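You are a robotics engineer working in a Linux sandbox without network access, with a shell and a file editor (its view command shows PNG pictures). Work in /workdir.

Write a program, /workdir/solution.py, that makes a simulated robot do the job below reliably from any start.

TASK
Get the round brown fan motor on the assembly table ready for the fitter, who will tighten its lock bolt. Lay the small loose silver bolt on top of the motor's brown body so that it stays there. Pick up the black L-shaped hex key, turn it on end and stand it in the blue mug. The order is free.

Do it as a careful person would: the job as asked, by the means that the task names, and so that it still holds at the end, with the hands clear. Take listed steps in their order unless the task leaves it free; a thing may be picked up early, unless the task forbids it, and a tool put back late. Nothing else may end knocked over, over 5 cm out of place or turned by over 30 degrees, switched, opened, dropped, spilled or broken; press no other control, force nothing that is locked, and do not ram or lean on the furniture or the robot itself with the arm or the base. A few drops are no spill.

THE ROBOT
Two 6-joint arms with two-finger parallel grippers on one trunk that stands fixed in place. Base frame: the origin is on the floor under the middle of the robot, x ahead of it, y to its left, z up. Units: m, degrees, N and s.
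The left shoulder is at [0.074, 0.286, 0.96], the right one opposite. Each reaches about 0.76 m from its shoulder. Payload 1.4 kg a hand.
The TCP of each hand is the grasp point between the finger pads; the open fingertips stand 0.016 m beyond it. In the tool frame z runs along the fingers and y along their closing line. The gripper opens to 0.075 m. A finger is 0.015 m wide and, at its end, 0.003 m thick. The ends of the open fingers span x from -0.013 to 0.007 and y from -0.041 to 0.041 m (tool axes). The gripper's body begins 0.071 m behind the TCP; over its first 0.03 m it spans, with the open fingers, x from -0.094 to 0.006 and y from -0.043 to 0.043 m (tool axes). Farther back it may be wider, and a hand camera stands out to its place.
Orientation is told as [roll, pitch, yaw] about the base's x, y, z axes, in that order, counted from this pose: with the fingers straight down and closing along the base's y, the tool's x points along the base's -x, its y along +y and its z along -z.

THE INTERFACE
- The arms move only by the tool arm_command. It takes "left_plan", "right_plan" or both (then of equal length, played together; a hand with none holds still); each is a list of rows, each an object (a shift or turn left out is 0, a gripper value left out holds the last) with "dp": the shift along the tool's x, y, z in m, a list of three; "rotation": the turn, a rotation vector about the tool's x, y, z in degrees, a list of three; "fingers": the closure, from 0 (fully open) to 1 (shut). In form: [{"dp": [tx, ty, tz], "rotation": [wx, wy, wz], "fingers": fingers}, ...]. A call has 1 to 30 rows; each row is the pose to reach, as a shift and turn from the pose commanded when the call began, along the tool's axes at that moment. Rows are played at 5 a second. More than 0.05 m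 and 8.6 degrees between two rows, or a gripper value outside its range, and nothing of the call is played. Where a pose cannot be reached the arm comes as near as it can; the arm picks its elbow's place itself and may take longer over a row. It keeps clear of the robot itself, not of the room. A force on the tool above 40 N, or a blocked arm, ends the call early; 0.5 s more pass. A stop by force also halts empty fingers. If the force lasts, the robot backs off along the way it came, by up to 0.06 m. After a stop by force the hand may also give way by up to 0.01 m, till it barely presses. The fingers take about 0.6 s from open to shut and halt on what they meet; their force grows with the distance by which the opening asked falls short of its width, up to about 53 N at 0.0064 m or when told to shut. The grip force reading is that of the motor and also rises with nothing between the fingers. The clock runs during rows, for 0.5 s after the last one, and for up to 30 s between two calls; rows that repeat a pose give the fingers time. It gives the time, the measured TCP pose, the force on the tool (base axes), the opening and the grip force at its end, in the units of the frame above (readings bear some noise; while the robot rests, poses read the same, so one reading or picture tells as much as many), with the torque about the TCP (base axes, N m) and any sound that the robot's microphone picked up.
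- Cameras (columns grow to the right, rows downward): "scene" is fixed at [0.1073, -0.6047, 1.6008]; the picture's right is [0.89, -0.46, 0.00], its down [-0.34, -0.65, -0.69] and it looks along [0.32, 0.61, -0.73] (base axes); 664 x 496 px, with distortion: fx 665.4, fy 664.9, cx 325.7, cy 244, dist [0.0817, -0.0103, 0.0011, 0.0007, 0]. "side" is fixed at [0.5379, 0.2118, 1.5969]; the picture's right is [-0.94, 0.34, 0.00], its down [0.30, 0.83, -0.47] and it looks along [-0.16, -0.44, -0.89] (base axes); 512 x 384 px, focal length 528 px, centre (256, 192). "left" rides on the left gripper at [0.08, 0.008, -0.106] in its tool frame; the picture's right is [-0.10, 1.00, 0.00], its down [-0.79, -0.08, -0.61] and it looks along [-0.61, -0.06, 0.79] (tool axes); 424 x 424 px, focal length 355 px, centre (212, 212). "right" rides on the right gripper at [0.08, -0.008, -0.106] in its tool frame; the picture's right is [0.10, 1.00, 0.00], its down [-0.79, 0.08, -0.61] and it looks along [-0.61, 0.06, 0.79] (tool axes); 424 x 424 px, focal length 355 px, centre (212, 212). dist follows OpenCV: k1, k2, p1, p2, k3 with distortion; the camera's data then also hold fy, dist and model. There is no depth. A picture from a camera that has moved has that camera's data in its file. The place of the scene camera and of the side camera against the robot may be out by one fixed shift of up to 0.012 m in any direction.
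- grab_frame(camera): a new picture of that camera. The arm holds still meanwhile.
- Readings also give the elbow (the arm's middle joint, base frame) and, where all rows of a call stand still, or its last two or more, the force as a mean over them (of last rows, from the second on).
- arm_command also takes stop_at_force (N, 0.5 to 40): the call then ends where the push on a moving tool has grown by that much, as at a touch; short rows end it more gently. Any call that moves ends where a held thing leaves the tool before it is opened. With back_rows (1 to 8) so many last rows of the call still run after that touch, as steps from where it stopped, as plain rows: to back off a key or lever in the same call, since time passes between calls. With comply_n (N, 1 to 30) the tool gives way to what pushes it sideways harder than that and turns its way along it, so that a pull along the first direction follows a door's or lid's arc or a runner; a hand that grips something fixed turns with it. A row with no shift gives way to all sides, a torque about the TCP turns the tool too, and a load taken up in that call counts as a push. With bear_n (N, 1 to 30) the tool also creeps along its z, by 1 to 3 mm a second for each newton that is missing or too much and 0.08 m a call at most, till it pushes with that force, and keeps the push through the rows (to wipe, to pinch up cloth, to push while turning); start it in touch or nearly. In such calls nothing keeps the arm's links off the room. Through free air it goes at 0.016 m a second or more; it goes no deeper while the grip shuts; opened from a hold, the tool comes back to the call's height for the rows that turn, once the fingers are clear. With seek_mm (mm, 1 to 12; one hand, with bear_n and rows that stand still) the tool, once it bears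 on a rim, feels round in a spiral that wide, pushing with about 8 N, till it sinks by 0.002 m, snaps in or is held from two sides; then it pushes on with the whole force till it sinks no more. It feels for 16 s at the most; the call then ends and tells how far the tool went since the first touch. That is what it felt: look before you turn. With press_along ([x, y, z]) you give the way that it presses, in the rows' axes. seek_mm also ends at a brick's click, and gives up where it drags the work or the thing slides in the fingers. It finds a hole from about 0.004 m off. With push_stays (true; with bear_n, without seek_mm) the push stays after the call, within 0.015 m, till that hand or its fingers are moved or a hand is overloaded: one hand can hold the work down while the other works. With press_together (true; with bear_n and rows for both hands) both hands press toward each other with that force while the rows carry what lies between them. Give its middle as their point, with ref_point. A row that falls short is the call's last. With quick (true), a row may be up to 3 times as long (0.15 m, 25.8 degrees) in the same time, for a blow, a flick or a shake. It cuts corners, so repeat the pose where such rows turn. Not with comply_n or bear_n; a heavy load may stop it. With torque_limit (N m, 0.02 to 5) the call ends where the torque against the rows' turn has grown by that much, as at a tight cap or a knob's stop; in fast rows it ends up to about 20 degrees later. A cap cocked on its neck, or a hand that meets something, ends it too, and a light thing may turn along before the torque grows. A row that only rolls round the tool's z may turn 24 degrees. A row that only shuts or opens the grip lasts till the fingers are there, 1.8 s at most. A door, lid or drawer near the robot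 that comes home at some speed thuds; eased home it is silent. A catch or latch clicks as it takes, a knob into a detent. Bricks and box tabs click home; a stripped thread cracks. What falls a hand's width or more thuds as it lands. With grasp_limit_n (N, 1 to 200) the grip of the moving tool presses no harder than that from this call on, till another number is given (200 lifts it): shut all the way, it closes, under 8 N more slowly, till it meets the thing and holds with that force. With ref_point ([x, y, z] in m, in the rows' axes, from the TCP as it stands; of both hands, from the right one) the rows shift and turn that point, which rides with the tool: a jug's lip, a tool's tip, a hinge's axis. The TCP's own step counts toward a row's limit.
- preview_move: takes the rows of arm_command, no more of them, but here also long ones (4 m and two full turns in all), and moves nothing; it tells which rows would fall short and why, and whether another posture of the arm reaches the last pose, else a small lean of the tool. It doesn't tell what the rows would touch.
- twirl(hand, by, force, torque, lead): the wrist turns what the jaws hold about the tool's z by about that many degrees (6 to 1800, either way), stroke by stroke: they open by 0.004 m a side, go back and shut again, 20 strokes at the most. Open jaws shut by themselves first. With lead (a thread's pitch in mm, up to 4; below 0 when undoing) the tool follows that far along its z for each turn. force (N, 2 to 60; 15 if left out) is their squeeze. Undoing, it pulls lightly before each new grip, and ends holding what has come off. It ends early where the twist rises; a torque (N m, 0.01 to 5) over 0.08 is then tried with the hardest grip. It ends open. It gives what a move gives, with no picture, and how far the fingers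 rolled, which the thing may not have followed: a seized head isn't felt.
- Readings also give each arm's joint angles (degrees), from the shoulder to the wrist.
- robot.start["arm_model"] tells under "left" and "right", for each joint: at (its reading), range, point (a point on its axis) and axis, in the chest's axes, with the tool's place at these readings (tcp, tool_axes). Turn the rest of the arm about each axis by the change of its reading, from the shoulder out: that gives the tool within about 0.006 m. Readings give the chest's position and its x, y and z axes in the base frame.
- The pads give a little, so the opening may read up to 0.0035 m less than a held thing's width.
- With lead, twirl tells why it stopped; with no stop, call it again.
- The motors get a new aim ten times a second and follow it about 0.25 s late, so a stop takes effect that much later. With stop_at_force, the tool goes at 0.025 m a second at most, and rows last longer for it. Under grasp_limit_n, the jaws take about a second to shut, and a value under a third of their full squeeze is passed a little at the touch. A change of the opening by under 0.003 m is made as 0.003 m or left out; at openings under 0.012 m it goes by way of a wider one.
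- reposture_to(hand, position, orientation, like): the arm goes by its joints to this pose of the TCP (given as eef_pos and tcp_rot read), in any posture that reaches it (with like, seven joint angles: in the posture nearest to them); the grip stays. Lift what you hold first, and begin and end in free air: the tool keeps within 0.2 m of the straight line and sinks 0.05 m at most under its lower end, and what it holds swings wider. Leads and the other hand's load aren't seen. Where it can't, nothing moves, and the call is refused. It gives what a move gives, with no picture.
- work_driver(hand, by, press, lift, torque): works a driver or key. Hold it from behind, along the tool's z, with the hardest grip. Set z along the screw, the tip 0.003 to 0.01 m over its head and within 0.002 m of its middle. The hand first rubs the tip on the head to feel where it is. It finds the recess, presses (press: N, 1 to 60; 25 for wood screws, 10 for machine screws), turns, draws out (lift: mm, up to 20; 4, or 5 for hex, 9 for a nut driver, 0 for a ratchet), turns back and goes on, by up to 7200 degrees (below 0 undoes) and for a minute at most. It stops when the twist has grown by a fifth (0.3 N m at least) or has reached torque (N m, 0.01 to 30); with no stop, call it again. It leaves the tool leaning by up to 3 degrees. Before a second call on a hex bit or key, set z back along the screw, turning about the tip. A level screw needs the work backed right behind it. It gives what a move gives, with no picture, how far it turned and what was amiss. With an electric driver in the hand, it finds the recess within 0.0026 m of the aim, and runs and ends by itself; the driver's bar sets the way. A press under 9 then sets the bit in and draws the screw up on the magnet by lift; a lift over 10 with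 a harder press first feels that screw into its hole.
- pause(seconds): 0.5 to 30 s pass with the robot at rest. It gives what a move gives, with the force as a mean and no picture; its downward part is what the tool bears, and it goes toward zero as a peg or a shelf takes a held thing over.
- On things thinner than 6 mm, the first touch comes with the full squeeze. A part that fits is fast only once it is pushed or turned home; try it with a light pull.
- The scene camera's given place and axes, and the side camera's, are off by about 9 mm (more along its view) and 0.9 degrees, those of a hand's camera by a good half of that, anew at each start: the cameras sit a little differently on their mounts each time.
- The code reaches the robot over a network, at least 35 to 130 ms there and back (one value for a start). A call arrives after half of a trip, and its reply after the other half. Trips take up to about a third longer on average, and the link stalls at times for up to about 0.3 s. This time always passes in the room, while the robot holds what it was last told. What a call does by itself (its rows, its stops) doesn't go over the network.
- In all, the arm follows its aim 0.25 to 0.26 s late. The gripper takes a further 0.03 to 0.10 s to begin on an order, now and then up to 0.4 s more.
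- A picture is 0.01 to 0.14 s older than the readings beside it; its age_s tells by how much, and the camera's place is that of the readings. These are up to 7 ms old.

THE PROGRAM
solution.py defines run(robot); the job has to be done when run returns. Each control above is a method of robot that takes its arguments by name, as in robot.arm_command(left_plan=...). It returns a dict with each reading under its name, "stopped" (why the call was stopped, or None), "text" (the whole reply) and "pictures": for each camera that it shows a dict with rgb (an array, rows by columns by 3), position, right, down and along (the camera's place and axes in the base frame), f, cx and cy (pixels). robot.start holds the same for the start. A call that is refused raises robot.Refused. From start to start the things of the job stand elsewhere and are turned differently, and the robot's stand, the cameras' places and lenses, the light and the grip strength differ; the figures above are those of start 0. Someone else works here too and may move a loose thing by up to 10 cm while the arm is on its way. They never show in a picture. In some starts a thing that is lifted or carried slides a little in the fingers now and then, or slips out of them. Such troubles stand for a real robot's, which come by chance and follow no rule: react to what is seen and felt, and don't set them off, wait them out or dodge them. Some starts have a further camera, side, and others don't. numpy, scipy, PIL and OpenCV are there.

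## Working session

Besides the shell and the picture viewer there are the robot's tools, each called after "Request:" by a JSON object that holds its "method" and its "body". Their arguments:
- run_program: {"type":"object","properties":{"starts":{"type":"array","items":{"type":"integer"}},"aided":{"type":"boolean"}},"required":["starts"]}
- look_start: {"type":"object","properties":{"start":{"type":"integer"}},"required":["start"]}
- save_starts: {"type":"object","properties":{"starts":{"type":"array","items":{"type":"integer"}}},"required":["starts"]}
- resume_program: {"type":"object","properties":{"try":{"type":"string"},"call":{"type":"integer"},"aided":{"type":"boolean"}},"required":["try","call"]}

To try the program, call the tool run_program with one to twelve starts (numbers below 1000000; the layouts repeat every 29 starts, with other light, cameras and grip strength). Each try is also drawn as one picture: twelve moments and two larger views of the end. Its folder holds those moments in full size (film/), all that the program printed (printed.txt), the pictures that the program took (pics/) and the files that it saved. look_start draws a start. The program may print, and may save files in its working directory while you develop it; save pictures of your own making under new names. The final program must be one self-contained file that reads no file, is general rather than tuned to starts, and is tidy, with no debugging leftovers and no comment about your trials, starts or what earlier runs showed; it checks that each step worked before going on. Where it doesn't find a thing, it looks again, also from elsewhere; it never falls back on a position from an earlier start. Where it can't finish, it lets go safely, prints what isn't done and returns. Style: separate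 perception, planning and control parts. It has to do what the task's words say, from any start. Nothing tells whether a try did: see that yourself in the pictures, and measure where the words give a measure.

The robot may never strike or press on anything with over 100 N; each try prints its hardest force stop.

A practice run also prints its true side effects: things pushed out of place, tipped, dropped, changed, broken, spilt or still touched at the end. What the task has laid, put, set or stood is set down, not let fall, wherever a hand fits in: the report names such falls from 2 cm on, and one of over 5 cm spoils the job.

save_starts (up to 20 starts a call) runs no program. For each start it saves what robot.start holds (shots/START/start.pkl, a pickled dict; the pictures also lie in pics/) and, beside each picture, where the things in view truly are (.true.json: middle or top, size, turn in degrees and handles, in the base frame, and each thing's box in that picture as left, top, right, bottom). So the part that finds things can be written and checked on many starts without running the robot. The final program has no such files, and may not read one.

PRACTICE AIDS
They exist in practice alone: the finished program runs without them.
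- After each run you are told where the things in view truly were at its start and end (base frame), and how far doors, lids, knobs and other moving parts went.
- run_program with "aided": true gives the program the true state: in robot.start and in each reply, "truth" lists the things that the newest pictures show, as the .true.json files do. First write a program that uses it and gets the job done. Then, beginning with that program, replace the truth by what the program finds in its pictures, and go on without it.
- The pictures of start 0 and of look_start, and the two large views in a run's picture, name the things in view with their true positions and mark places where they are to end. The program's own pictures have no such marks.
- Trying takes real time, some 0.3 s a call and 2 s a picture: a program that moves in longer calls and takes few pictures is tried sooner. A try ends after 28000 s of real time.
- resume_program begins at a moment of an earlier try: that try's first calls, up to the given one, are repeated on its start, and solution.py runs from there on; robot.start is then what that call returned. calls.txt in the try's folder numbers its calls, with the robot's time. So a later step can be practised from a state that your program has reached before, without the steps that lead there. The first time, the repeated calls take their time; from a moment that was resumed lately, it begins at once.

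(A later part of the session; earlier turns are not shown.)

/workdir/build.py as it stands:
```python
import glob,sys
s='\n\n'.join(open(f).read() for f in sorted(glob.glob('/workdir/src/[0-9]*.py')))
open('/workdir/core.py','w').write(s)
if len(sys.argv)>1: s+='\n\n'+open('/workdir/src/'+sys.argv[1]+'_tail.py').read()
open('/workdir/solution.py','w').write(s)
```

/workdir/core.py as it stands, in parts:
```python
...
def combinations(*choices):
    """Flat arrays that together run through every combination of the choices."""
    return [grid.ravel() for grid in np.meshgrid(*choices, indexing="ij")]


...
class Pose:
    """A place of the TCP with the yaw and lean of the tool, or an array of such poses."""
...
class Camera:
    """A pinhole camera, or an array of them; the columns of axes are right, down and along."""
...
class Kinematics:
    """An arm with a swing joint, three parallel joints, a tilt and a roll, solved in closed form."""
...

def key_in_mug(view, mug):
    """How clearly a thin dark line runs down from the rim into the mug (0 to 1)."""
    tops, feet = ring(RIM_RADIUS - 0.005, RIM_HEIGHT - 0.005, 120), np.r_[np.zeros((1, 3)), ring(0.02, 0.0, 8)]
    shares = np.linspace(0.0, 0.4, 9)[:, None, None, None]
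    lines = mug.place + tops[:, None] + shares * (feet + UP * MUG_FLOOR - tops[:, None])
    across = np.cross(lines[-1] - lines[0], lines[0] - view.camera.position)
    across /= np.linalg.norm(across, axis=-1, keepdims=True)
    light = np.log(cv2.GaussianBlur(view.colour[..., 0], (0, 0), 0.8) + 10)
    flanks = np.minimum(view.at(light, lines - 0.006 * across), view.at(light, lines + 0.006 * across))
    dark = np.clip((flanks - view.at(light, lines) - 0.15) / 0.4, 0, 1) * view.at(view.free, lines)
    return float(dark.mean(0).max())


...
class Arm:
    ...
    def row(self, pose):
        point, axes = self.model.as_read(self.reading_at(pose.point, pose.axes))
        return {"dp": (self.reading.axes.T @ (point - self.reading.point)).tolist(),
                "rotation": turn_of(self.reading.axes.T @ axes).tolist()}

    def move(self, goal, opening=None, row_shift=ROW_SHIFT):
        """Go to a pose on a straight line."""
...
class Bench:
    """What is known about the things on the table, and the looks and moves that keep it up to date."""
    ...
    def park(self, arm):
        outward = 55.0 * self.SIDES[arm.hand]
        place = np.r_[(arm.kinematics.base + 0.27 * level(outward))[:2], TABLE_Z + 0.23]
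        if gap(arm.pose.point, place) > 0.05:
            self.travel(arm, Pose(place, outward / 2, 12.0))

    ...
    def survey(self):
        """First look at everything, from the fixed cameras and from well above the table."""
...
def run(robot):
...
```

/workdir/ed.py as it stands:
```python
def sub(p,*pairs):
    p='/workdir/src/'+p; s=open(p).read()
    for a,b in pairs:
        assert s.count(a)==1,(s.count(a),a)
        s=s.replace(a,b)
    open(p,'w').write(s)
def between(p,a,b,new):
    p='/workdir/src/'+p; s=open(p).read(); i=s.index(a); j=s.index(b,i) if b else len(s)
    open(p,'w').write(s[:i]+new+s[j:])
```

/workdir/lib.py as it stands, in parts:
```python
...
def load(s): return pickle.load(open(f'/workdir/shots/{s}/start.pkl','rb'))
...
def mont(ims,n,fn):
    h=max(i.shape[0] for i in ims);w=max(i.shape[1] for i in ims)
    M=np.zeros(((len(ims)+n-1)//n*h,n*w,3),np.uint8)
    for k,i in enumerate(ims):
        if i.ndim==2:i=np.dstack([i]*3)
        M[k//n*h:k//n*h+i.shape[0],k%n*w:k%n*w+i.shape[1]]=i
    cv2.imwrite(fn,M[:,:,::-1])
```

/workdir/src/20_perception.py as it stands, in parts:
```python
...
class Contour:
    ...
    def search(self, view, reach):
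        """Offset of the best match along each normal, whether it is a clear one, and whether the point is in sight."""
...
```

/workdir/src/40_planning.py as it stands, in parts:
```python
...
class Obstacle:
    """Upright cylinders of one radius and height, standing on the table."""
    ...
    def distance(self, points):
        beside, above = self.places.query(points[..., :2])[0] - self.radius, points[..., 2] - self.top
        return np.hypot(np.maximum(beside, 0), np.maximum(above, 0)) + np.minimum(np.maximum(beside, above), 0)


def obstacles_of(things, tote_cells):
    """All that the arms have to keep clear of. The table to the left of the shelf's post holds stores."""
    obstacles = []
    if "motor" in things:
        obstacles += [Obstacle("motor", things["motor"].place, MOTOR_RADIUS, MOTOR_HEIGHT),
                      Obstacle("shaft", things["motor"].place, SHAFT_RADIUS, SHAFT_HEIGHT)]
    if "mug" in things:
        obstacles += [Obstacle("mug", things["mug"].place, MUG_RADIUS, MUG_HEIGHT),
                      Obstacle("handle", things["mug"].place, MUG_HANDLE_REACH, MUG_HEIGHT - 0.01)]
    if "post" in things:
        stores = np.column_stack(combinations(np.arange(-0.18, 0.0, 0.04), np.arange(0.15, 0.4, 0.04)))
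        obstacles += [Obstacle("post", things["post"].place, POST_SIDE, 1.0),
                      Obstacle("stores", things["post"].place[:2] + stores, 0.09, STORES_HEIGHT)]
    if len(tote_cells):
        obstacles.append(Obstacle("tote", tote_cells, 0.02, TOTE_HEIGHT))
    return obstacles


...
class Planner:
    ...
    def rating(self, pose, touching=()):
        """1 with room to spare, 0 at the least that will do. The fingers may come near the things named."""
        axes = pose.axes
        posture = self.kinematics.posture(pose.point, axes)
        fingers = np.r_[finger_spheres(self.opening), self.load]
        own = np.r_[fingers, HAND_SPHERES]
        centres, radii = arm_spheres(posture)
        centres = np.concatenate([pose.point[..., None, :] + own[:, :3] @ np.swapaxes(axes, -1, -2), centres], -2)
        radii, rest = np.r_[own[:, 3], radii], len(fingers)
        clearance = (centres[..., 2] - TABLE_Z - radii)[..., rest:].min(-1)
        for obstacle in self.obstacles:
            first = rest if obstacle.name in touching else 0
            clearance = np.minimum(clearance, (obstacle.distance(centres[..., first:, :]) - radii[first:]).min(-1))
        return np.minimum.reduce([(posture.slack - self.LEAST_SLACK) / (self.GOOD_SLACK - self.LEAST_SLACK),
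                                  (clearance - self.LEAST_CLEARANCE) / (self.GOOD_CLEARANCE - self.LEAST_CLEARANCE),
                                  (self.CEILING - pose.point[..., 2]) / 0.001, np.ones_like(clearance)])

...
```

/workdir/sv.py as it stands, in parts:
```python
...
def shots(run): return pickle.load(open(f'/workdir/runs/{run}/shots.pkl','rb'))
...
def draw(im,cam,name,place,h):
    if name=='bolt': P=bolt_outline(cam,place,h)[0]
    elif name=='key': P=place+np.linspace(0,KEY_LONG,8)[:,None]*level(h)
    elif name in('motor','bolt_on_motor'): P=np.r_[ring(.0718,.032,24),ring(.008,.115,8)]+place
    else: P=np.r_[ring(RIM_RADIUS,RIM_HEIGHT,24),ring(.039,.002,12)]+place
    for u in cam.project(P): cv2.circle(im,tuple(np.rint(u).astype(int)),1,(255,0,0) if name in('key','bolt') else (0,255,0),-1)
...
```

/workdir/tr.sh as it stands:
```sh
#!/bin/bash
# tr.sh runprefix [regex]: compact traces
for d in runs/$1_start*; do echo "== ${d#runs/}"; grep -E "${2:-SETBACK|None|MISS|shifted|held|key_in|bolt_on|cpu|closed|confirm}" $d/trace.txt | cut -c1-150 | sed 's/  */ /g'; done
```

View /workdir/view/a.png

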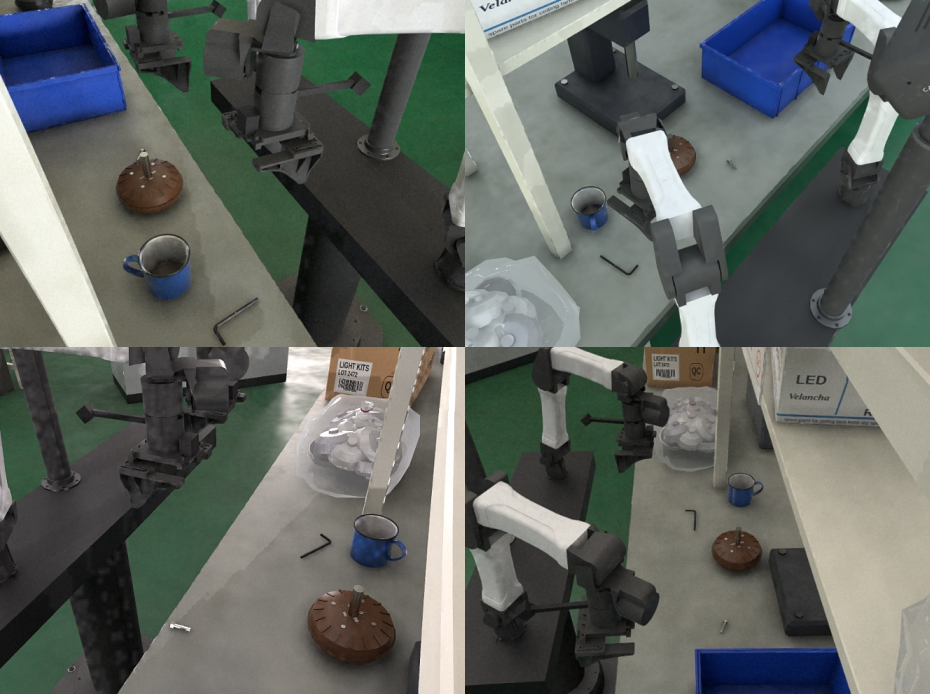

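```bash
cd /workdir && python3 - <<'E'
import pickle
log=pickle.load(open('runs/010_start3/log.pkl','rb'))
for i in(24,27):
    n,k,o=log[i]; print(n,len(k.get('left_plan',[])),k['left_plan'][-1] if 'left_plan' in k else k.keys()); print(o['text'][:900])
E
grep -E "motor|bolt" runs/010_start3/trace.txt | cut -c1-130;  grep -E "motor|bolt" runs/010_start14/trace.txt | cut -c1-130; python3 - <<'E'
import sys; sys.path.insert(0,'/workdir')
from core import *
import lib
k=Kinematics(lib.load(3),'left'); print(k.low.round(),k.high.round(),k.base,k.links,k.wrist)
E
```

```text
arm_command 10 {'dp': [0.07020337391988093, 0.24834019055058393, -0.18275249213762534], 'rotation': [-21.134789071763198, 24.91014434909205, -45.82186595181865]}
time: 39.5
left_eef_pos: [0.2748, 0.2239, 0.9176]
left_tcp_rot: [-1.6, -38.4, -20.1]
left_force: [0.9, -1.6, 0.7]
left_wrist_torque: [-0.03, -0.02, -0.04]
left_gripper_width: 0.075
left_finger_force: 0.1
left_joint angles: [17.6, -36.1, 0.0, 149.0, 28.8, 86.9, -2.0]
left_elbow: [-0.069, 0.3413, 1.173]
left hand out of reach, approached as far as the arm can: row 1 (row 1: the arm would meet the robot's body; short by 0.027 m and 5.0 degrees)
right_eef_pos: [0.2143, -0.5155, 1.0092]
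right_tcp_rot: [0.4, -10.6, -27.6]
right_force: [-0.2, 3.0, -1.6]
right_wrist_torque: [0.03, 0.02, -0.06]
right_gripper_width: 0.075
right_finger_force: 0.1
right_joint angles: [-53.5, -1.2, 0.0, 98.2, 73.6, 85.0, -25.5]
right_elbow: [0.069, -0.311, 1.2241]
left joints allow a turn about the tool's z of: [130.0, -130.0]
chest position: [0.0, 0.0001, 0.9598]
chest axes: [[1.0, 0.0, 0.0], [0.0, 1.0, 0.0], [0.0, 
arm_command 10 {'dp': [0.06770656045151964, 0.24800298326009124, -0.18019789373773473], 'rotation': [-20.930677704668625, 24.732844180258233, -45.37808462707303]}
time: 43.3
left_eef_pos: [0.2747, 0.2239, 0.9175]
left_tcp_rot: [-1.6, -38.4, -20.1]
left_force: [1.3, -1.4, -0.2]
left_wrist_torque: [-0.02, -0.03, -0.02]
left_gripper_width: 0.075
left_finger_force: 0.1
left_joint angles: [17.6, -36.1, 0.0, 149.0, 28.8, 86.9, -2.0]
left_elbow: [-0.069, 0.3413, 1.173]
left hand out of reach, approached as far as the arm can: row 1 (row 1: the arm would meet the robot's body; short by 0.031 m and 6.0 degrees)
right_eef_pos: [0.3311, -0.2035, 0.952]
right_tcp_rot: [0.3, -17.9, 21.3]
right_force: [-1.8, -1.5, -0.8]
right_wrist_torque: [-0.02, 0.02, 0.02]
right_gripper_width: 0.075
right_finger_force: 0.0
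right_joint angles: [19.4, -3.2, 0.0, 113.6, 51.7, 89.1, -1.8]
right_elbow: [0.065, -0.2979, 1.2241]
left joints allow a turn about the tool's z of: [130.0, -130.0]
chest position: [0.0, 0.0001, 0.9598]
chest axes: [[1.0, 0.0, 0.0], [0.0, 1.0, 0.0], [0.0, 
     motor [ 0.428 -0.158  0.781] h0 s0.87 err[-3.  9.  1.] 
     bolt [ 0.42  -0.301  0.784] h54 s1.00 err[5. 1. 0.] 
26 glance right motor [ 0.464 -0.174  0.781] h0 s0.79 err[-19.  18.   1.] (0.337 -0.204 0.956 y21 l19) mis18 n4 t0
29 glance right bolt [ 0.425 -0.299  0.784] h52 s0.99 err[10.  3.  0.] (0.389 -0.301 0.906 y-0 l11) mis18 n5 t0
32 glance right bolt [ 0.425 -0.301  0.784] h52 s0.96 err[10.  1.  0.] (0.447 -0.307 0.824 y-47 l1) mis20 n5 t0
35 confirm bolt [ 0.425 -0.3    0.784] h51 s0.84 err[10.  2.  0.] shift [0.3 0.5 0. ]
43 glance right motor [ 0.517 -0.199  0.782] h0 s0.74 err[7. 6. 2.] (0.411 -0.189 0.904 y16 l29) mis21 n6 t0
45 glance right motor [ 0.514 -0.202  0.779] h0 s0.78 err[ 4.  3. -1.] (0.457 -0.202 0.905 y12 l30) mis26 n6 t0
48 confirm motor [ 0.514 -0.202  0.78 ] h0 s0.72 err[ 4.  3. -0.] shift [ 0.3 -0.4  0.9]
57 glance right motor [ 0.517 -0.199  0.781] h0 s0.85 err[7. 6. 1.] (0.483 -0.206 0.946 y12 l12) mis29 n6 t1
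57 bolt_on_motor 1.0 [[0.488, -0.21, 0.839], 98.0, 60, [0.83, 0.849]]
     motor [ 0.517 -0.126  0.779] h0 s0.83 err[-14.   1.  -1.] 
     bolt [ 0.772 -0.072  0.784] h49 s0.77 err[385. 161.   0.] 
27 glance right bolt [ 0.854 -0.077  0.784] h-81 s0.75 err[467. 156.   0.] (0.621 -0.130 0.908 y17 l40) mis18 n4 t0
27 SETBACK no way to take the bolt to the motor
29 glance right bolt None (0.698 -0.151 0.878 y26 l50) mis18 n4 t0
34 glance right bolt [ 0.398 -0.234  0.784] h169 s0.71 err[11. -1.  0.] (0.344 -0.238 0.904 y13 l10) mis19 n5 t1
36 glance right motor [ 0.586 -0.201  0.781] h0 s0.94 err[7. 1. 1.] (0.434 -0.168 0.960 y20 l20) mis19 n6 t1
38 glance right bolt [ 0.397 -0.235  0.784] h168 s0.73 err[10. -2.  0.] (0.364 -0.240 0.903 y11 l9) mis21 n6 t2
40 glance right bolt [ 0.398 -0.232  0.784] h172 s1.00 err[11.  1.  0.] (0.399 -0.227 0.828 y77 l10) mis22 n6 t3
43 confirm bolt [ 0.4   -0.232  0.784] h164 s0.99 err[13.  1.  0.] shift [ 1.5 -0.3  0. ]
50 glance right motor [ 0.585 -0.197  0.779] h0 s0.79 err[ 6.  5. -1.] (0.524 -0.212 0.911 y11 l31) mis23 n6 t3
53 confirm motor [ 0.586 -0.197  0.78 ] h0 s0.69 err[ 7.  5. -0.] shift [ 1.  -0.2  0.8]
62 glance right motor [ 0.583 -0.199  0.782] h0 s0.84 err[4. 3. 2.] (0.537 -0.208 0.945 y11 l16) mis26 n6 t3
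62 bolt_on_motor 1.0 [[0.563, -0.205, 0.839], 101.0, 5, [0.832, 0.846]]
[-173. -178.   15.  -74.  -88. -118.] [148.  28. 161. 102.  88. 118.] [0.06   0.3001 0.9189] [0.2640152  0.25220663 0.07397773] [-4.40097355e-02  1.62489208e-05 -1.66323644e-01]
```

```bash
cd /workdir; python3 - <<'E'
import sv,lib,cv2
from core import *
ims=[]
for run in('010_start0','010_start13'):
    for d in sv.shots(run):
        if d.get('confirm') and (d['name']!='key' or not d['found']) or d['name']=='key_in_mug':
            im=d['rgb'].copy()
            if d['found']: sv.draw(im,Camera(*d['cam']),d['name'],*d['found'][:2])
            elif d['name']=='mug': sv.draw(im,Camera(*d['cam']),'mug',d['near'][0],0)
            im=cv2.resize(im,None,fx=.6,fy=.6,interpolation=cv2.INTER_AREA); cv2.putText(im,f"{run[9:]}:{d['i']} {d['name']}",(3,14),0,.5,(255,255,0),1); ims.append(im)
lib.mont(ims,5,'view/a.png')
E
```

```text
(no output)
```

View /workdir/view/a.png

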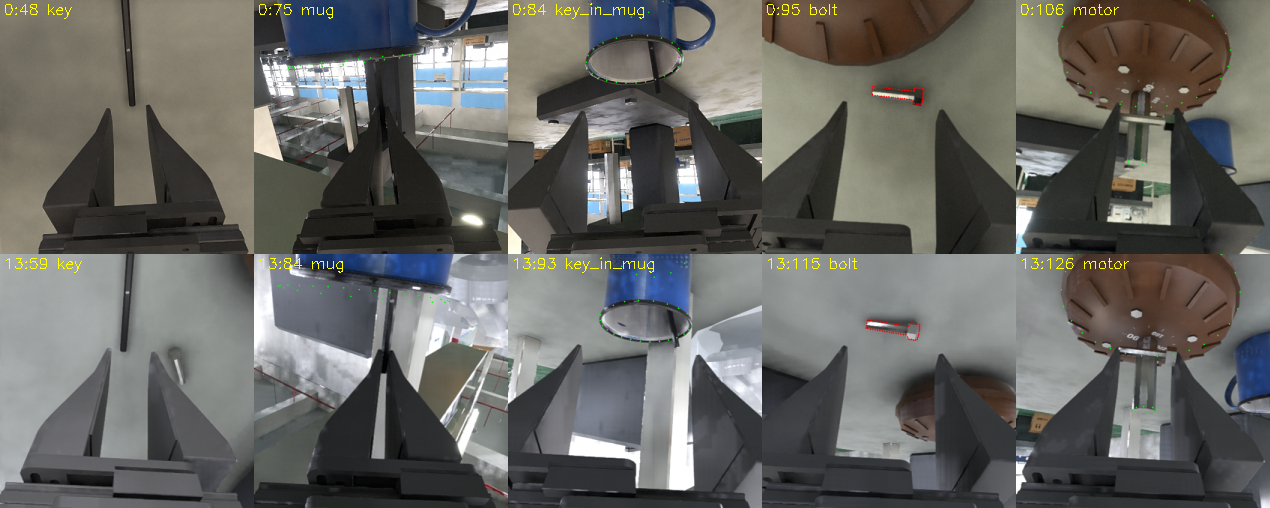

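```bash
cd /workdir && cat > src/x5_tail.py <<'E'
import re
def run(robot):
    b=Bench(robot); arm=b.arms['left']; out=[]
    b.park(b.arms['right'])
    arm.move(Pose(np.array([.38,.25,1.0]),0,20))
    for lean in(0,40,65):
      for y in(0.05,0.18,0.30,0.45):
        line=f'l{lean} y{y}:'
        for z in(.82,.87,.92,.97,1.02):
            xs=np.arange(.42,.13,-.01)
            rows=[arm.row(Pose(np.array([x,y,z]),0,lean)) for x in xs]
            t=robot.preview_move(left_plan=rows)['text']
            m=re.search(r'row (\d+): ([^;)]*)',t)
            line+=f' z{z}:'+(f'{xs[int(m[1])-1]:.2f}{"B" if "body" in m[2] else "?"}' if m else '-')
            out.append(t)
        print(line)
    open('t.txt','w').write('\n\n'.join(out))
E
python3 build.py x5
```

```text
(no output)
```

Request:
{"method": "run_program", "body": {"starts": [3], "aided": true}}

```text
start 3: the program ran to its end; ended at 12 s after 62 calls; force stops 0; side effects: none; picture: runs/011_start3/film.png
truly, at the start (base frame, m): mounting bolt middle [0.415, -0.302, 0.784], turned 48.0 degrees; fan motor middle [0.431, -0.167, 0.837], turned -170.0 degrees; hex key middle [0.391, 0.188, 0.782], turned 8.0 degrees; enamel mug middle [0.486, 0.055, 0.82], turned -25.0 degrees
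truly, at the end (base frame, m): mounting bolt middle [0.415, -0.302, 0.784], turned 48.0 degrees; fan motor middle [0.431, -0.167, 0.837], turned -170.0 degrees; hex key middle [0.391, 0.188, 0.782], turned 8.0 degrees; enamel mug middle [0.486, 0.055, 0.82], turned -25.0 degrees; bale of parts middle [0.516, 0.517, 0.871], turned -93.0 degrees; parts tote middle [0.532, -0.75, 0.85], turned -91.0 degrees
l0 y0.05: z0.82:0.17B z0.87:0.17B z0.92:- z0.97:0.42? z1.02:0.42?
l0 y0.18: z0.82:0.17B z0.87:0.17B z0.92:- z0.97:- z1.02:0.42?
l0 y0.3: z0.82:0.22B z0.87:0.22B z0.92:0.19B z0.97:- z1.02:0.42?
l0 y0.45: z0.82:0.16B z0.87:0.17B z0.92:- z0.97:- z1.02:0.42?
l40 y0.05: z0.82:0.32B z0.87:0.16B z0.92:- z0.97:- z1.02:-
l40 y0.18: z0.82:0.32B z0.87:0.16B z0.92:- z0.97:- z1.02:0.14?
l40 y0.3: z0.82:0.32B z0.87:0.26B z0.92:0.28B z0.97:0.26B z1.02:-
l40 y0.45: z0.82:0.20B z0.87:0.16B z0.92:- z0.97:- z1.02:-
l65 y0.05: z0.82:0.32B z0.87:0.32B z0.92:0.16B z0.97:0.16B z1.02:0.16B
l65 y0.18: z0.82:0.32B z0.87:0.32B z0.92:0.23B z0.97:0.17? z1.02:0.18?
l65 y0.3: z0.82:0.36? z0.87:0.34? z0.92:0.26B z0.97:0.29B z1.02:0.28B
l65 y0.45: z0.82:0.23B z0.87:0.15? z0.92:0.15? z0.97:0.15? z1.02:0.18?
```

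```bash
cd /workdir && python3 - <<'E'
from ed import *
sub('40_planning.py',('''def obstacles_of(things''','''ROBOT_BODY = (Obstacle("trunk", np.column_stack(combinations([0.05], np.arange(-0.42, 0.43, 0.04))), 0.115, 0.085),
              Obstacle("shoulders", [[0.06, -0.30], [0.06, 0.30]], 0.065, 0.25))


def obstacles_of(things'''),
('''        for obstacle in self.obstacles:
            first''','''        for part in ROBOT_BODY:
            clearance = np.minimum(clearance, (part.distance(centres[..., :len(own), :]) - own[:, 3]).min(-1))
        for obstacle in self.obstacles:
            first'''))
E
cat src/dev_tail.py > src/x4_tail.py; cat >> src/x4_tail.py <<'E'
def _run(robot):
    b=Bench(robot); b.survey()
    pickle.dump(dict(things={n:(t.place,t.heading,t.side) for n,t in b.things.items()},tote=b.tote),open('things.pkl','wb'))
E
python3 build.py x4
```

```text
(no output)
```

Request:
{"method": "run_program", "body": {"starts": [116,117,118,119,120,121,122,123,124,125], "aided": true}}

```text
start 116: the program ran to its end; ended at 22 s after 14 calls; force stops 0; side effects: none; picture: runs/012_start116/film.png
truly, at the start (base frame, m): mounting bolt middle [0.499, -0.289, 0.784], turned 179.0 degrees; fan motor middle [0.469, -0.188, 0.837], turned 175.0 degrees; hex key middle [0.413, -0.058, 0.782], turned 179.0 degrees; mug top [0.61, -0.023, 0.784], turned 70.0 degrees; enamel mug middle [0.615, -0.009, 0.82], turned 70.0 degrees
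truly, at the end (base frame, m): mounting bolt middle [0.499, -0.289, 0.784], turned 179.0 degrees; fan motor middle [0.469, -0.188, 0.837], turned 175.0 degrees; hex key middle [0.413, -0.058, 0.782], turned 179.0 degrees; bale of parts middle [0.516, 0.567, 0.871], turned -93.0 degrees; enamel mug middle [0.615, -0.009, 0.82], turned 70.0 degrees

start 117: the program ran to its end; ended at 21 s after 14 calls; force stops 0; side effects: none; picture: runs/012_start117/film.png
truly, at the start (base frame, m): mounting bolt middle [0.343, -0.21, 0.784], turned -118.0 degrees; fan motor middle [0.515, -0.2, 0.837], turned 46.0 degrees; hex key middle [0.379, 0.044, 0.782], turned -85.0 degrees; enamel mug middle [0.554, -0.006, 0.82], turned 159.0 degrees
truly, at the end (base frame, m): mounting bolt middle [0.343, -0.21, 0.784], turned -118.0 degrees; fan motor middle [0.515, -0.2, 0.837], turned 46.0 degrees; hex key middle [0.379, 0.044, 0.782], turned -85.0 degrees; bale of parts middle [0.466, 0.567, 0.871], turned -93.0 degrees; enamel mug middle [0.554, -0.006, 0.82], turned 159.0 degrees

start 118: the program ran to its end; ended at 20 s after 14 calls; force stops 0; side effects: none; picture: runs/012_start118/film.png
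truly, at the start (base frame, m): mounting bolt middle [0.385, -0.265, 0.784], turned 4.0 degrees; fan motor middle [0.39, 0.019, 0.837], turned -13.0 degrees; hex key middle [0.377, 0.283, 0.782], turned -22.0 degrees; enamel mug middle [0.559, 0.165, 0.82], turned 75.0 degrees; parts tote middle [0.487, -0.696, 0.85], turned -91.0 degrees
truly, at the end (base frame, m): mounting bolt middle [0.385, -0.265, 0.784], turned 4.0 degrees; fan motor middle [0.39, 0.019, 0.837], turned -13.0 degrees; hex key middle [0.377, 0.283, 0.782], turned -22.0 degrees; mug top [0.555, 0.151, 0.784], turned 75.0 degrees; bale of parts middle [0.516, 0.617, 0.871], turned -93.0 degrees

start 119: the program ran to its end; ended at 22 s after 14 calls; force stops 0; side effects: none; picture: runs/012_start119/film.png
truly, at the start (base frame, m): mounting bolt middle [0.415, -0.302, 0.784], turned 48.0 degrees; fan motor middle [0.431, -0.167, 0.837], turned -170.0 degrees; hex key middle [0.391, 0.188, 0.782], turned 8.0 degrees; mug top [0.472, 0.061, 0.784], turned -25.0 degrees; enamel mug middle [0.486, 0.055, 0.82], turned -25.0 degrees
truly, at the end (base frame, m): mounting bolt middle [0.415, -0.302, 0.784], turned 48.0 degrees; fan motor middle [0.431, -0.167, 0.837], turned -170.0 degrees; hex key middle [0.391, 0.188, 0.782], turned 8.0 degrees; mug top [0.472, 0.061, 0.784], turned -25.0 degrees; bale of parts middle [0.516, 0.517, 0.871], turned -93.0 degrees; enamel mug middle [0.486, 0.055, 0.82], turned -25.0 degrees

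start 120: the program ran to its end; ended at 21 s after 14 calls; force stops 0; side effects: none; picture: runs/012_start120/film.png
truly, at the start (base frame, m): mounting bolt middle [0.421, -0.377, 0.784], turned 117.0 degrees; fan motor middle [0.617, -0.257, 0.837], turned 173.0 degrees; hex key middle [0.407, -0.04, 0.782], turned -38.0 degrees; mug top [0.565, 0.12, 0.784], turned 144.0 degrees; enamel mug middle [0.553, 0.129, 0.82], turned 144.0 degrees
truly, at the end (base frame, m): mounting bolt middle [0.421, -0.377, 0.784], turned 117.0 degrees; fan motor middle [0.617, -0.257, 0.837], turned 173.0 degrees; hex key middle [0.407, -0.04, 0.782], turned -38.0 degrees; mug top [0.565, 0.12, 0.784], turned 144.0 degrees; bale of parts middle [0.516, 0.567, 0.871], turned -93.0 degrees

start 121: the program ran to its end; ended at 19 s after 13 calls; force stops 0; side effects: none; picture: runs/012_start121/film.png
truly, at the start (base frame, m): mounting bolt middle [0.423, -0.317, 0.784], turned 128.0 degrees; fan motor middle [0.571, -0.126, 0.837], turned -74.0 degrees; hex key middle [0.421, -0.016, 0.782], turned -90.0 degrees; mug top [0.645, 0.13, 0.784], turned -95.0 degrees; parts tote middle [0.537, -0.731, 0.85], turned -91.0 degrees; enamel mug middle [0.644, 0.115, 0.82], turned -95.0 degrees
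truly, at the end (base frame, m): mounting bolt middle [0.423, -0.317, 0.784], turned 128.0 degrees; fan motor middle [0.571, -0.126, 0.837], turned -74.0 degrees; hex key middle [0.421, -0.016, 0.782], turned -90.0 degrees; mug top [0.645, 0.13, 0.784], turned -95.0 degrees; bale of parts middle [0.566, 0.617, 0.871], turned -93.0 degrees

start 122: the program ran to its end; ended at 19 s after 14 calls; force stops 0; side effects: none; picture: runs/012_start122/film.png
truly, at the start (base frame, m): mounting bolt middle [0.562, -0.161, 0.784], turned -14.0 degrees; fan motor middle [0.517, -0.022, 0.837], turned 37.0 degrees; hex key middle [0.375, 0.218, 0.782], turned 114.0 degrees; mug top [0.563, 0.23, 0.784], turned -160.0 degrees; enamel mug middle [0.549, 0.225, 0.82], turned -160.0 degrees; parts tote middle [0.537, -0.611, 0.85], turned -91.0 degrees
truly, at the end (base frame, m): mounting bolt middle [0.562, -0.161, 0.784], turned -14.0 degrees; fan motor middle [0.517, -0.022, 0.837], turned 37.0 degrees; hex key middle [0.375, 0.218, 0.782], turned 114.0 degrees; mug top [0.563, 0.23, 0.784], turned -160.0 degrees; bale of parts middle [0.566, 0.617, 0.871], turned -93.0 degrees

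start 123: the program ran to its end; ended at 20 s after 14 calls; force stops 0; side effects: none; picture: runs/012_start123/film.png
truly, at the start (base frame, m): mounting bolt middle [0.394, -0.294, 0.784], turned 140.0 degrees; fan motor middle [0.577, -0.017, 0.837], turned -135.0 degrees; hex key middle [0.44, 0.052, 0.782], turned -92.0 degrees; mug top [0.545, 0.18, 0.784], turned 9.0 degrees; enamel mug middle [0.56, 0.182, 0.82], turned 9.0 degrees
truly, at the end (base frame, m): mounting bolt middle [0.394, -0.294, 0.784], turned 140.0 degrees; fan motor middle [0.577, -0.017, 0.837], turned -135.0 degrees; hex key middle [0.44, 0.052, 0.782], turned -92.0 degrees; mug top [0.545, 0.18, 0.784], turned 9.0 degrees; enamel mug middle [0.56, 0.182, 0.82], turned 9.0 degrees; parts tote middle [0.537, -0.713, 0.85], turned -91.0 degrees

start 124: the program ran to its end; ended at 18 s after 13 calls; force stops 0; side effects: none; picture: runs/012_start124/film.png
truly, at the start (base frame, m): mounting bolt middle [0.34, -0.495, 0.784], turned 28.0 degrees; fan motor middle [0.475, -0.34, 0.837], turned -17.0 degrees; hex key middle [0.384, -0.006, 0.782], turned 175.0 degrees; mug top [0.581, 0.124, 0.784], turned -146.0 degrees; bale of parts middle [0.516, 0.567, 0.871], turned -93.0 degrees; enamel mug middle [0.569, 0.115, 0.82], turned -146.0 degrees
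truly, at the end (base frame, m): mounting bolt middle [0.34, -0.495, 0.784], turned 28.0 degrees; fan motor middle [0.475, -0.34, 0.837], turned -17.0 degrees; hex key middle [0.384, -0.006, 0.782], turned 175.0 degrees; mug top [0.581, 0.124, 0.784], turned -146.0 degrees; bale of parts middle [0.516, 0.567, 0.871], turned -93.0 degrees

start 125: the program ran to its end; ended at 18 s after 13 calls; force stops 0; side effects: none; picture: runs/012_start125/film.png
truly, at the start (base frame, m): mounting bolt middle [0.374, -0.397, 0.784], turned 90.0 degrees; fan motor middle [0.572, -0.231, 0.837], turned 29.0 degrees; hex key middle [0.35, -0.032, 0.782], turned 13.0 degrees; bale of parts middle [0.516, 0.567, 0.871], turned -93.0 degrees; enamel mug middle [0.572, 0.092, 0.82], turned 11.0 degrees
truly, at the end (base frame, m): mounting bolt middle [0.374, -0.397, 0.784], turned 90.0 degrees; fan motor middle [0.572, -0.231, 0.837], turned 29.0 degrees; hex key middle [0.35, -0.032, 0.782], turned 13.0 degrees; mug top [0.557, 0.089, 0.784], turned 11.0 degrees; bale of parts middle [0.516, 0.567, 0.871], turned -93.0 degrees
```

Request:
{"method": "run_program", "body": {"starts": [126,127,128,129,130,131,132,133,134,135], "aided": true}}

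```text
start 126: the program ran to its end; ended at 22 s after 14 calls; force stops 0; side effects: none; picture: runs/013_start126/film.png
truly, at the start (base frame, m): mounting bolt middle [0.419, -0.394, 0.784], turned 80.0 degrees; fan motor middle [0.624, -0.244, 0.837], turned 41.0 degrees; hex key middle [0.39, -0.003, 0.782], turned -6.0 degrees; mug top [0.644, 0.082, 0.784], turned 1.0 degrees; enamel mug middle [0.659, 0.082, 0.82], turned 1.0 degrees
truly, at the end (base frame, m): mounting bolt middle [0.419, -0.394, 0.784], turned 80.0 degrees; fan motor middle [0.624, -0.244, 0.837], turned 41.0 degrees; hex key middle [0.39, -0.003, 0.782], turned -6.0 degrees; mug top [0.644, 0.082, 0.784], turned 1.0 degrees; bale of parts middle [0.566, 0.567, 0.871], turned -93.0 degrees

start 127: the program ran to its end; ended at 21 s after 14 calls; force stops 0; side effects: none; picture: runs/013_start127/film.png
truly, at the start (base frame, m): mounting bolt middle [0.464, -0.374, 0.784], turned -107.0 degrees; fan motor middle [0.573, -0.084, 0.837], turned -177.0 degrees; hex key middle [0.338, -0.067, 0.782], turned 128.0 degrees; enamel mug middle [0.482, 0.17, 0.82], turned 110.0 degrees
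truly, at the end (base frame, m): mounting bolt middle [0.464, -0.374, 0.784], turned -107.0 degrees; fan motor middle [0.573, -0.084, 0.837], turned -177.0 degrees; hex key middle [0.338, -0.067, 0.782], turned 128.0 degrees; bale of parts middle [0.516, 0.517, 0.871], turned -93.0 degrees

start 128: the program ran to its end; ended at 20 s after 14 calls; force stops 0; side effects: none; picture: runs/013_start128/film.png
truly, at the start (base frame, m): mounting bolt middle [0.296, -0.43, 0.784], turned -58.0 degrees; fan motor middle [0.459, -0.197, 0.837], turned 35.0 degrees; hex key middle [0.349, -0.002, 0.782], turned -69.0 degrees; enamel mug middle [0.516, 0.001, 0.82], turned 84.0 degrees
truly, at the end (base frame, m): mounting bolt middle [0.296, -0.43, 0.784], turned -58.0 degrees; fan motor middle [0.459, -0.197, 0.837], turned 35.0 degrees; hex key middle [0.349, -0.002, 0.782], turned -69.0 degrees; mug top [0.514, -0.014, 0.784], turned 84.0 degrees; bale of parts middle [0.466, 0.517, 0.871], turned -93.0 degrees; enamel mug middle [0.516, 0.001, 0.82], turned 84.0 degrees

start 129: the program ran to its end; ended at 20 s after 14 calls; force stops 0; side effects: none; picture: runs/013_start129/film.png
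truly, at the start (base frame, m): mounting bolt middle [0.517, -0.125, 0.784], turned -50.0 degrees; fan motor middle [0.56, 0.02, 0.837], turned -85.0 degrees; hex key middle [0.403, 0.174, 0.782], turned -154.0 degrees; enamel mug middle [0.558, 0.2, 0.82], turned 6.0 degrees; bale of parts middle [0.466, 0.567, 0.871], turned -93.0 degrees; parts tote middle [0.554, -0.7, 0.85], turned -91.0 degrees
truly, at the end (base frame, m): mounting bolt middle [0.517, -0.125, 0.784], turned -50.0 degrees; fan motor middle [0.56, 0.02, 0.837], turned -85.0 degrees; hex key middle [0.403, 0.174, 0.782], turned -154.0 degrees; mug top [0.543, 0.199, 0.784], turned 6.0 degrees; bale of parts middle [0.466, 0.567, 0.871], turned -93.0 degrees

start 130: the program ran to its end; ended at 21 s after 14 calls; force stops 0; side effects: none; picture: runs/013_start130/film.png
truly, at the start (base frame, m): mounting bolt middle [0.387, -0.233, 0.784], turned 165.0 degrees; fan motor middle [0.531, -0.127, 0.837], turned 32.0 degrees; hex key middle [0.416, 0.196, 0.782], turned -175.0 degrees; mug top [0.563, 0.148, 0.784], turned 146.0 degrees; enamel mug middle [0.551, 0.156, 0.82], turned 146.0 degrees; parts tote middle [0.547, -0.7, 0.85], turned -91.0 degrees
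truly, at the end (base frame, m): mounting bolt middle [0.387, -0.233, 0.784], turned 165.0 degrees; fan motor middle [0.531, -0.127, 0.837], turned 32.0 degrees; hex key middle [0.416, 0.196, 0.782], turned -175.0 degrees; mug top [0.563, 0.148, 0.784], turned 146.0 degrees; bale of parts middle [0.466, 0.567, 0.871], turned -93.0 degrees

start 131: the program ran to its end; ended at 21 s after 14 calls; force stops 0; side effects: none; picture: runs/013_start131/film.png
truly, at the start (base frame, m): mounting bolt middle [0.444, -0.321, 0.784], turned 74.0 degrees; fan motor middle [0.522, -0.183, 0.837], turned 117.0 degrees; hex key middle [0.368, -0.088, 0.782], turned 88.0 degrees; mug top [0.389, 0.094, 0.784], turned -11.0 degrees; enamel mug middle [0.404, 0.091, 0.82], turned -11.0 degrees
truly, at the end (base frame, m): mounting bolt middle [0.444, -0.321, 0.784], turned 74.0 degrees; fan motor middle [0.522, -0.183, 0.837], turned 117.0 degrees; hex key middle [0.368, -0.088, 0.782], turned 88.0 degrees; mug top [0.389, 0.094, 0.784], turned -11.0 degrees; bale of parts middle [0.466, 0.567, 0.871], turned -93.0 degrees; enamel mug middle [0.404, 0.091, 0.82], turned -11.0 degrees

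start 132: the program ran to its end; ended at 20 s after 14 calls; force stops 0; side effects: none; picture: runs/013_start132/film.png
truly, at the start (base frame, m): mounting bolt middle [0.585, -0.236, 0.784], turned 97.0 degrees; fan motor middle [0.667, -0.037, 0.837], turned -94.0 degrees; hex key middle [0.488, 0.117, 0.782], turned 23.0 degrees; mug top [0.667, 0.176, 0.784], turned -54.0 degrees
truly, at the end (base frame, m): mounting bolt middle [0.585, -0.236, 0.784], turned 97.0 degrees; fan motor middle [0.667, -0.037, 0.837], turned -94.0 degrees; hex key middle [0.488, 0.117, 0.782], turned 23.0 degrees; bale of parts middle [0.566, 0.567, 0.871], turned -93.0 degrees

start 133: the program ran to its end; ended at 20 s after 14 calls; force stops 0; side effects: none; picture: runs/013_start133/film.png
truly, at the start (base frame, m): mounting bolt middle [0.463, -0.109, 0.784], turned -125.0 degrees; fan motor middle [0.599, 0.009, 0.837], turned 160.0 degrees; hex key middle [0.437, 0.073, 0.782], turned 145.0 degrees; mug top [0.594, 0.177, 0.784], turned 43.0 degrees; enamel mug middle [0.605, 0.187, 0.82], turned 43.0 degrees
truly, at the end (base frame, m): mounting bolt middle [0.463, -0.109, 0.784], turned -125.0 degrees; fan motor middle [0.599, 0.009, 0.837], turned 160.0 degrees; hex key middle [0.437, 0.073, 0.782], turned 145.0 degrees; mug top [0.594, 0.177, 0.784], turned 43.0 degrees; bale of parts middle [0.516, 0.567, 0.871], turned -93.0 degrees

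start 134: the program ran to its end; ended at 20 s after 14 calls; force stops 0; side effects: none; picture: runs/013_start134/film.png
truly, at the start (base frame, m): mounting bolt middle [0.358, -0.098, 0.784], turned -64.0 degrees; fan motor middle [0.542, -0.034, 0.837], turned -146.0 degrees; hex key middle [0.319, 0.248, 0.782], turned -61.0 degrees; mug top [0.468, 0.179, 0.784], turned -82.0 degrees; enamel mug middle [0.47, 0.164, 0.82], turned -82.0 degrees
truly, at the end (base frame, m): mounting bolt middle [0.358, -0.098, 0.784], turned -64.0 degrees; fan motor middle [0.542, -0.034, 0.837], turned -146.0 degrees; hex key middle [0.319, 0.248, 0.782], turned -61.0 degrees; mug top [0.468, 0.179, 0.784], turned -82.0 degrees; enamel mug middle [0.47, 0.164, 0.82], turned -82.0 degrees; parts tote middle [0.469, -0.7, 0.85], turned -91.0 degrees

start 135: the program ran to its end; ended at 21 s after 14 calls; force stops 0; side effects: none; picture: runs/013_start135/film.png
truly, at the start (base frame, m): mounting bolt middle [0.377, -0.246, 0.784], turned 18.0 degrees; fan motor middle [0.641, -0.006, 0.837], turned -109.0 degrees; hex key middle [0.457, 0.15, 0.782], turned 91.0 degrees; enamel mug middle [0.573, 0.2, 0.82], turned -102.0 degrees
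truly, at the end (base frame, m): mounting bolt middle [0.377, -0.246, 0.784], turned 18.0 degrees; fan motor middle [0.641, -0.006, 0.837], turned -109.0 degrees; hex key middle [0.457, 0.15, 0.782], turned 91.0 degrees; mug top [0.576, 0.215, 0.784], turned -102.0 degrees; enamel mug middle [0.573, 0.2, 0.82], turned -102.0 degrees; parts tote middle [0.537, -0.704, 0.85], turned -91.0 degrees
```

Request:
{"method": "run_program", "body": {"starts": [136,137,138,139,140,141,142,143,144], "aided": true}}

```text
start 136: the program ran to its end; ended at 21 s after 14 calls; force stops 0; side effects: none; picture: runs/014_start136/film.png
truly, at the start (base frame, m): mounting bolt middle [0.445, -0.222, 0.784], turned 35.0 degrees; fan motor middle [0.536, -0.011, 0.837], turned 98.0 degrees; hex key middle [0.347, 0.076, 0.782], turned 41.0 degrees; enamel mug middle [0.583, 0.151, 0.82], turned 172.0 degrees; parts tote middle [0.487, -0.708, 0.85], turned -91.0 degrees
truly, at the end (base frame, m): mounting bolt middle [0.445, -0.222, 0.784], turned 35.0 degrees; fan motor middle [0.536, -0.011, 0.837], turned 98.0 degrees; hex key middle [0.347, 0.076, 0.782], turned 41.0 degrees; mug top [0.598, 0.149, 0.784], turned 172.0 degrees; bale of parts middle [0.516, 0.517, 0.871], turned -93.0 degrees

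start 137: the program ran to its end; ended at 20 s after 14 calls; force stops 0; side effects: none; picture: runs/014_start137/film.png
truly, at the start (base frame, m): mounting bolt middle [0.387, -0.223, 0.784], turned -8.0 degrees; fan motor middle [0.353, -0.057, 0.837], turned 92.0 degrees; hex key middle [0.321, 0.295, 0.782], turned 117.0 degrees; enamel mug middle [0.461, 0.197, 0.82], turned 27.0 degrees; parts tote middle [0.379, -0.65, 0.85], turned -91.0 degrees
truly, at the end (base frame, m): mounting bolt middle [0.387, -0.223, 0.784], turned -8.0 degrees; fan motor middle [0.353, -0.057, 0.837], turned 92.0 degrees; hex key middle [0.321, 0.295, 0.782], turned 117.0 degrees; mug top [0.448, 0.19, 0.784], turned 27.0 degrees; bale of parts middle [0.466, 0.617, 0.871], turned -93.0 degrees

start 138: the program ran to its end; ended at 20 s after 14 calls; force stops 0; side effects: none; picture: runs/014_start138/film.png
truly, at the start (base frame, m): mounting bolt middle [0.499, -0.198, 0.784], turned 121.0 degrees; fan motor middle [0.553, -0.052, 0.837], turned 81.0 degrees; hex key middle [0.453, 0.131, 0.782], turned -57.0 degrees; mug top [0.537, 0.252, 0.784], turned 167.0 degrees; enamel mug middle [0.522, 0.255, 0.82], turned 167.0 degrees
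truly, at the end (base frame, m): mounting bolt middle [0.499, -0.198, 0.784], turned 121.0 degrees; fan motor middle [0.553, -0.052, 0.837], turned 81.0 degrees; hex key middle [0.453, 0.131, 0.782], turned -57.0 degrees; mug top [0.537, 0.252, 0.784], turned 167.0 degrees; bale of parts middle [0.516, 0.567, 0.871], turned -93.0 degrees

start 139: the program ran to its end; ended at 18 s after 13 calls; force stops 0; side effects: none; picture: runs/014_start139/film.png
truly, at the start (base frame, m): mounting bolt middle [0.373, -0.339, 0.784], turned 169.0 degrees; fan motor middle [0.375, -0.148, 0.837], turned 162.0 degrees; hex key middle [0.362, 0.139, 0.782], turned -84.0 degrees; mug top [0.542, 0.139, 0.784], turned 69.0 degrees; enamel mug middle [0.547, 0.153, 0.82], turned 69.0 degrees
truly, at the end (base frame, m): mounting bolt middle [0.373, -0.339, 0.784], turned 169.0 degrees; fan motor middle [0.375, -0.148, 0.837], turned 162.0 degrees; hex key middle [0.362, 0.139, 0.782], turned -84.0 degrees; mug top [0.542, 0.139, 0.784], turned 69.0 degrees; bale of parts middle [0.466, 0.567, 0.871], turned -93.0 degrees

start 140: the program ran to its end; ended at 20 s after 14 calls; force stops 0; side effects: none; picture: runs/014_start140/film.png
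truly, at the start (base frame, m): mounting bolt middle [0.297, -0.142, 0.784], turned 142.0 degrees; fan motor middle [0.54, -0.015, 0.837], turned 165.0 degrees; hex key middle [0.323, 0.241, 0.782], turned 159.0 degrees; enamel mug middle [0.53, 0.177, 0.82], turned -109.0 degrees; bale of parts middle [0.466, 0.567, 0.871], turned -93.0 degrees
truly, at the end (base frame, m): mounting bolt middle [0.297, -0.142, 0.784], turned 142.0 degrees; fan motor middle [0.54, -0.015, 0.837], turned 165.0 degrees; hex key middle [0.323, 0.241, 0.782], turned 159.0 degrees; enamel mug middle [0.53, 0.177, 0.82], turned -109.0 degrees; parts tote middle [0.517, -0.7, 0.85], turned -91.0 degrees

start 141: the program ran to its end; ended at 22 s after 14 calls; force stops 0; side effects: none; picture: runs/014_start141/film.png
truly, at the start (base frame, m): mounting bolt middle [0.383, -0.232, 0.784], turned 7.0 degrees; fan motor middle [0.661, -0.133, 0.837], turned -61.0 degrees; hex key middle [0.546, 0.086, 0.782], turned 58.0 degrees; mug top [0.665, 0.102, 0.784], turned -29.0 degrees; enamel mug middle [0.678, 0.095, 0.82], turned -29.0 degrees
truly, at the end (base frame, m): mounting bolt middle [0.383, -0.232, 0.784], turned 7.0 degrees; fan motor middle [0.661, -0.133, 0.837], turned -61.0 degrees; hex key middle [0.546, 0.086, 0.782], turned 58.0 degrees; bale of parts middle [0.566, 0.517, 0.871], turned -93.0 degrees

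start 142: the program ran to its end; ended at 20 s after 14 calls; force stops 0; side effects: none; picture: runs/014_start142/film.png
truly, at the start (base frame, m): mounting bolt middle [0.56, -0.266, 0.784], turned -116.0 degrees; fan motor middle [0.62, -0.022, 0.837], turned 13.0 degrees; hex key middle [0.492, 0.144, 0.782], turned 86.0 degrees; mug top [0.662, 0.24, 0.784], turned 0.0 degrees
truly, at the end (base frame, m): mounting bolt middle [0.56, -0.266, 0.784], turned -116.0 degrees; fan motor middle [0.62, -0.022, 0.837], turned 13.0 degrees; hex key middle [0.492, 0.144, 0.782], turned 86.0 degrees; mug top [0.662, 0.24, 0.784], turned 0.0 degrees; bale of parts middle [0.516, 0.617, 0.871], turned -93.0 degrees

start 143: the program ran to its end; ended at 21 s after 14 calls; force stops 0; side effects: none; picture: runs/014_start143/film.png
truly, at the start (base frame, m): mounting bolt middle [0.419, -0.167, 0.784], turned 91.0 degrees; fan motor middle [0.489, 0.024, 0.837], turned -83.0 degrees; hex key middle [0.357, 0.182, 0.782], turned -81.0 degrees; mug top [0.528, 0.198, 0.784], turned -177.0 degrees; enamel mug middle [0.513, 0.197, 0.82], turned -177.0 degrees; parts tote middle [0.452, -0.7, 0.85], turned -91.0 degrees
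truly, at the end (base frame, m): mounting bolt middle [0.419, -0.167, 0.784], turned 91.0 degrees; fan motor middle [0.489, 0.024, 0.837], turned -83.0 degrees; hex key middle [0.357, 0.182, 0.782], turned -81.0 degrees; mug top [0.528, 0.198, 0.784], turned -177.0 degrees; bale of parts middle [0.516, 0.567, 0.871], turned -93.0 degrees

start 144: the program ran to its end; ended at 19 s after 13 calls; force stops 0; side effects: none; picture: runs/014_start144/film.png
truly, at the start (base frame, m): mounting bolt middle [0.456, -0.296, 0.784], turned -115.0 degrees; fan motor middle [0.597, -0.126, 0.837], turned -143.0 degrees; hex key middle [0.443, 0.004, 0.782], turned -77.0 degrees; mug top [0.431, 0.166, 0.784], turned 128.0 degrees; enamel mug middle [0.422, 0.178, 0.82], turned 128.0 degrees
truly, at the end (base frame, m): mounting bolt middle [0.456, -0.296, 0.784], turned -115.0 degrees; fan motor middle [0.597, -0.126, 0.837], turned -143.0 degrees; hex key middle [0.443, 0.004, 0.782], turned -77.0 degrees; mug top [0.431, 0.166, 0.784], turned 128.0 degrees; bale of parts middle [0.516, 0.617, 0.871], turned -93.0 degrees
```

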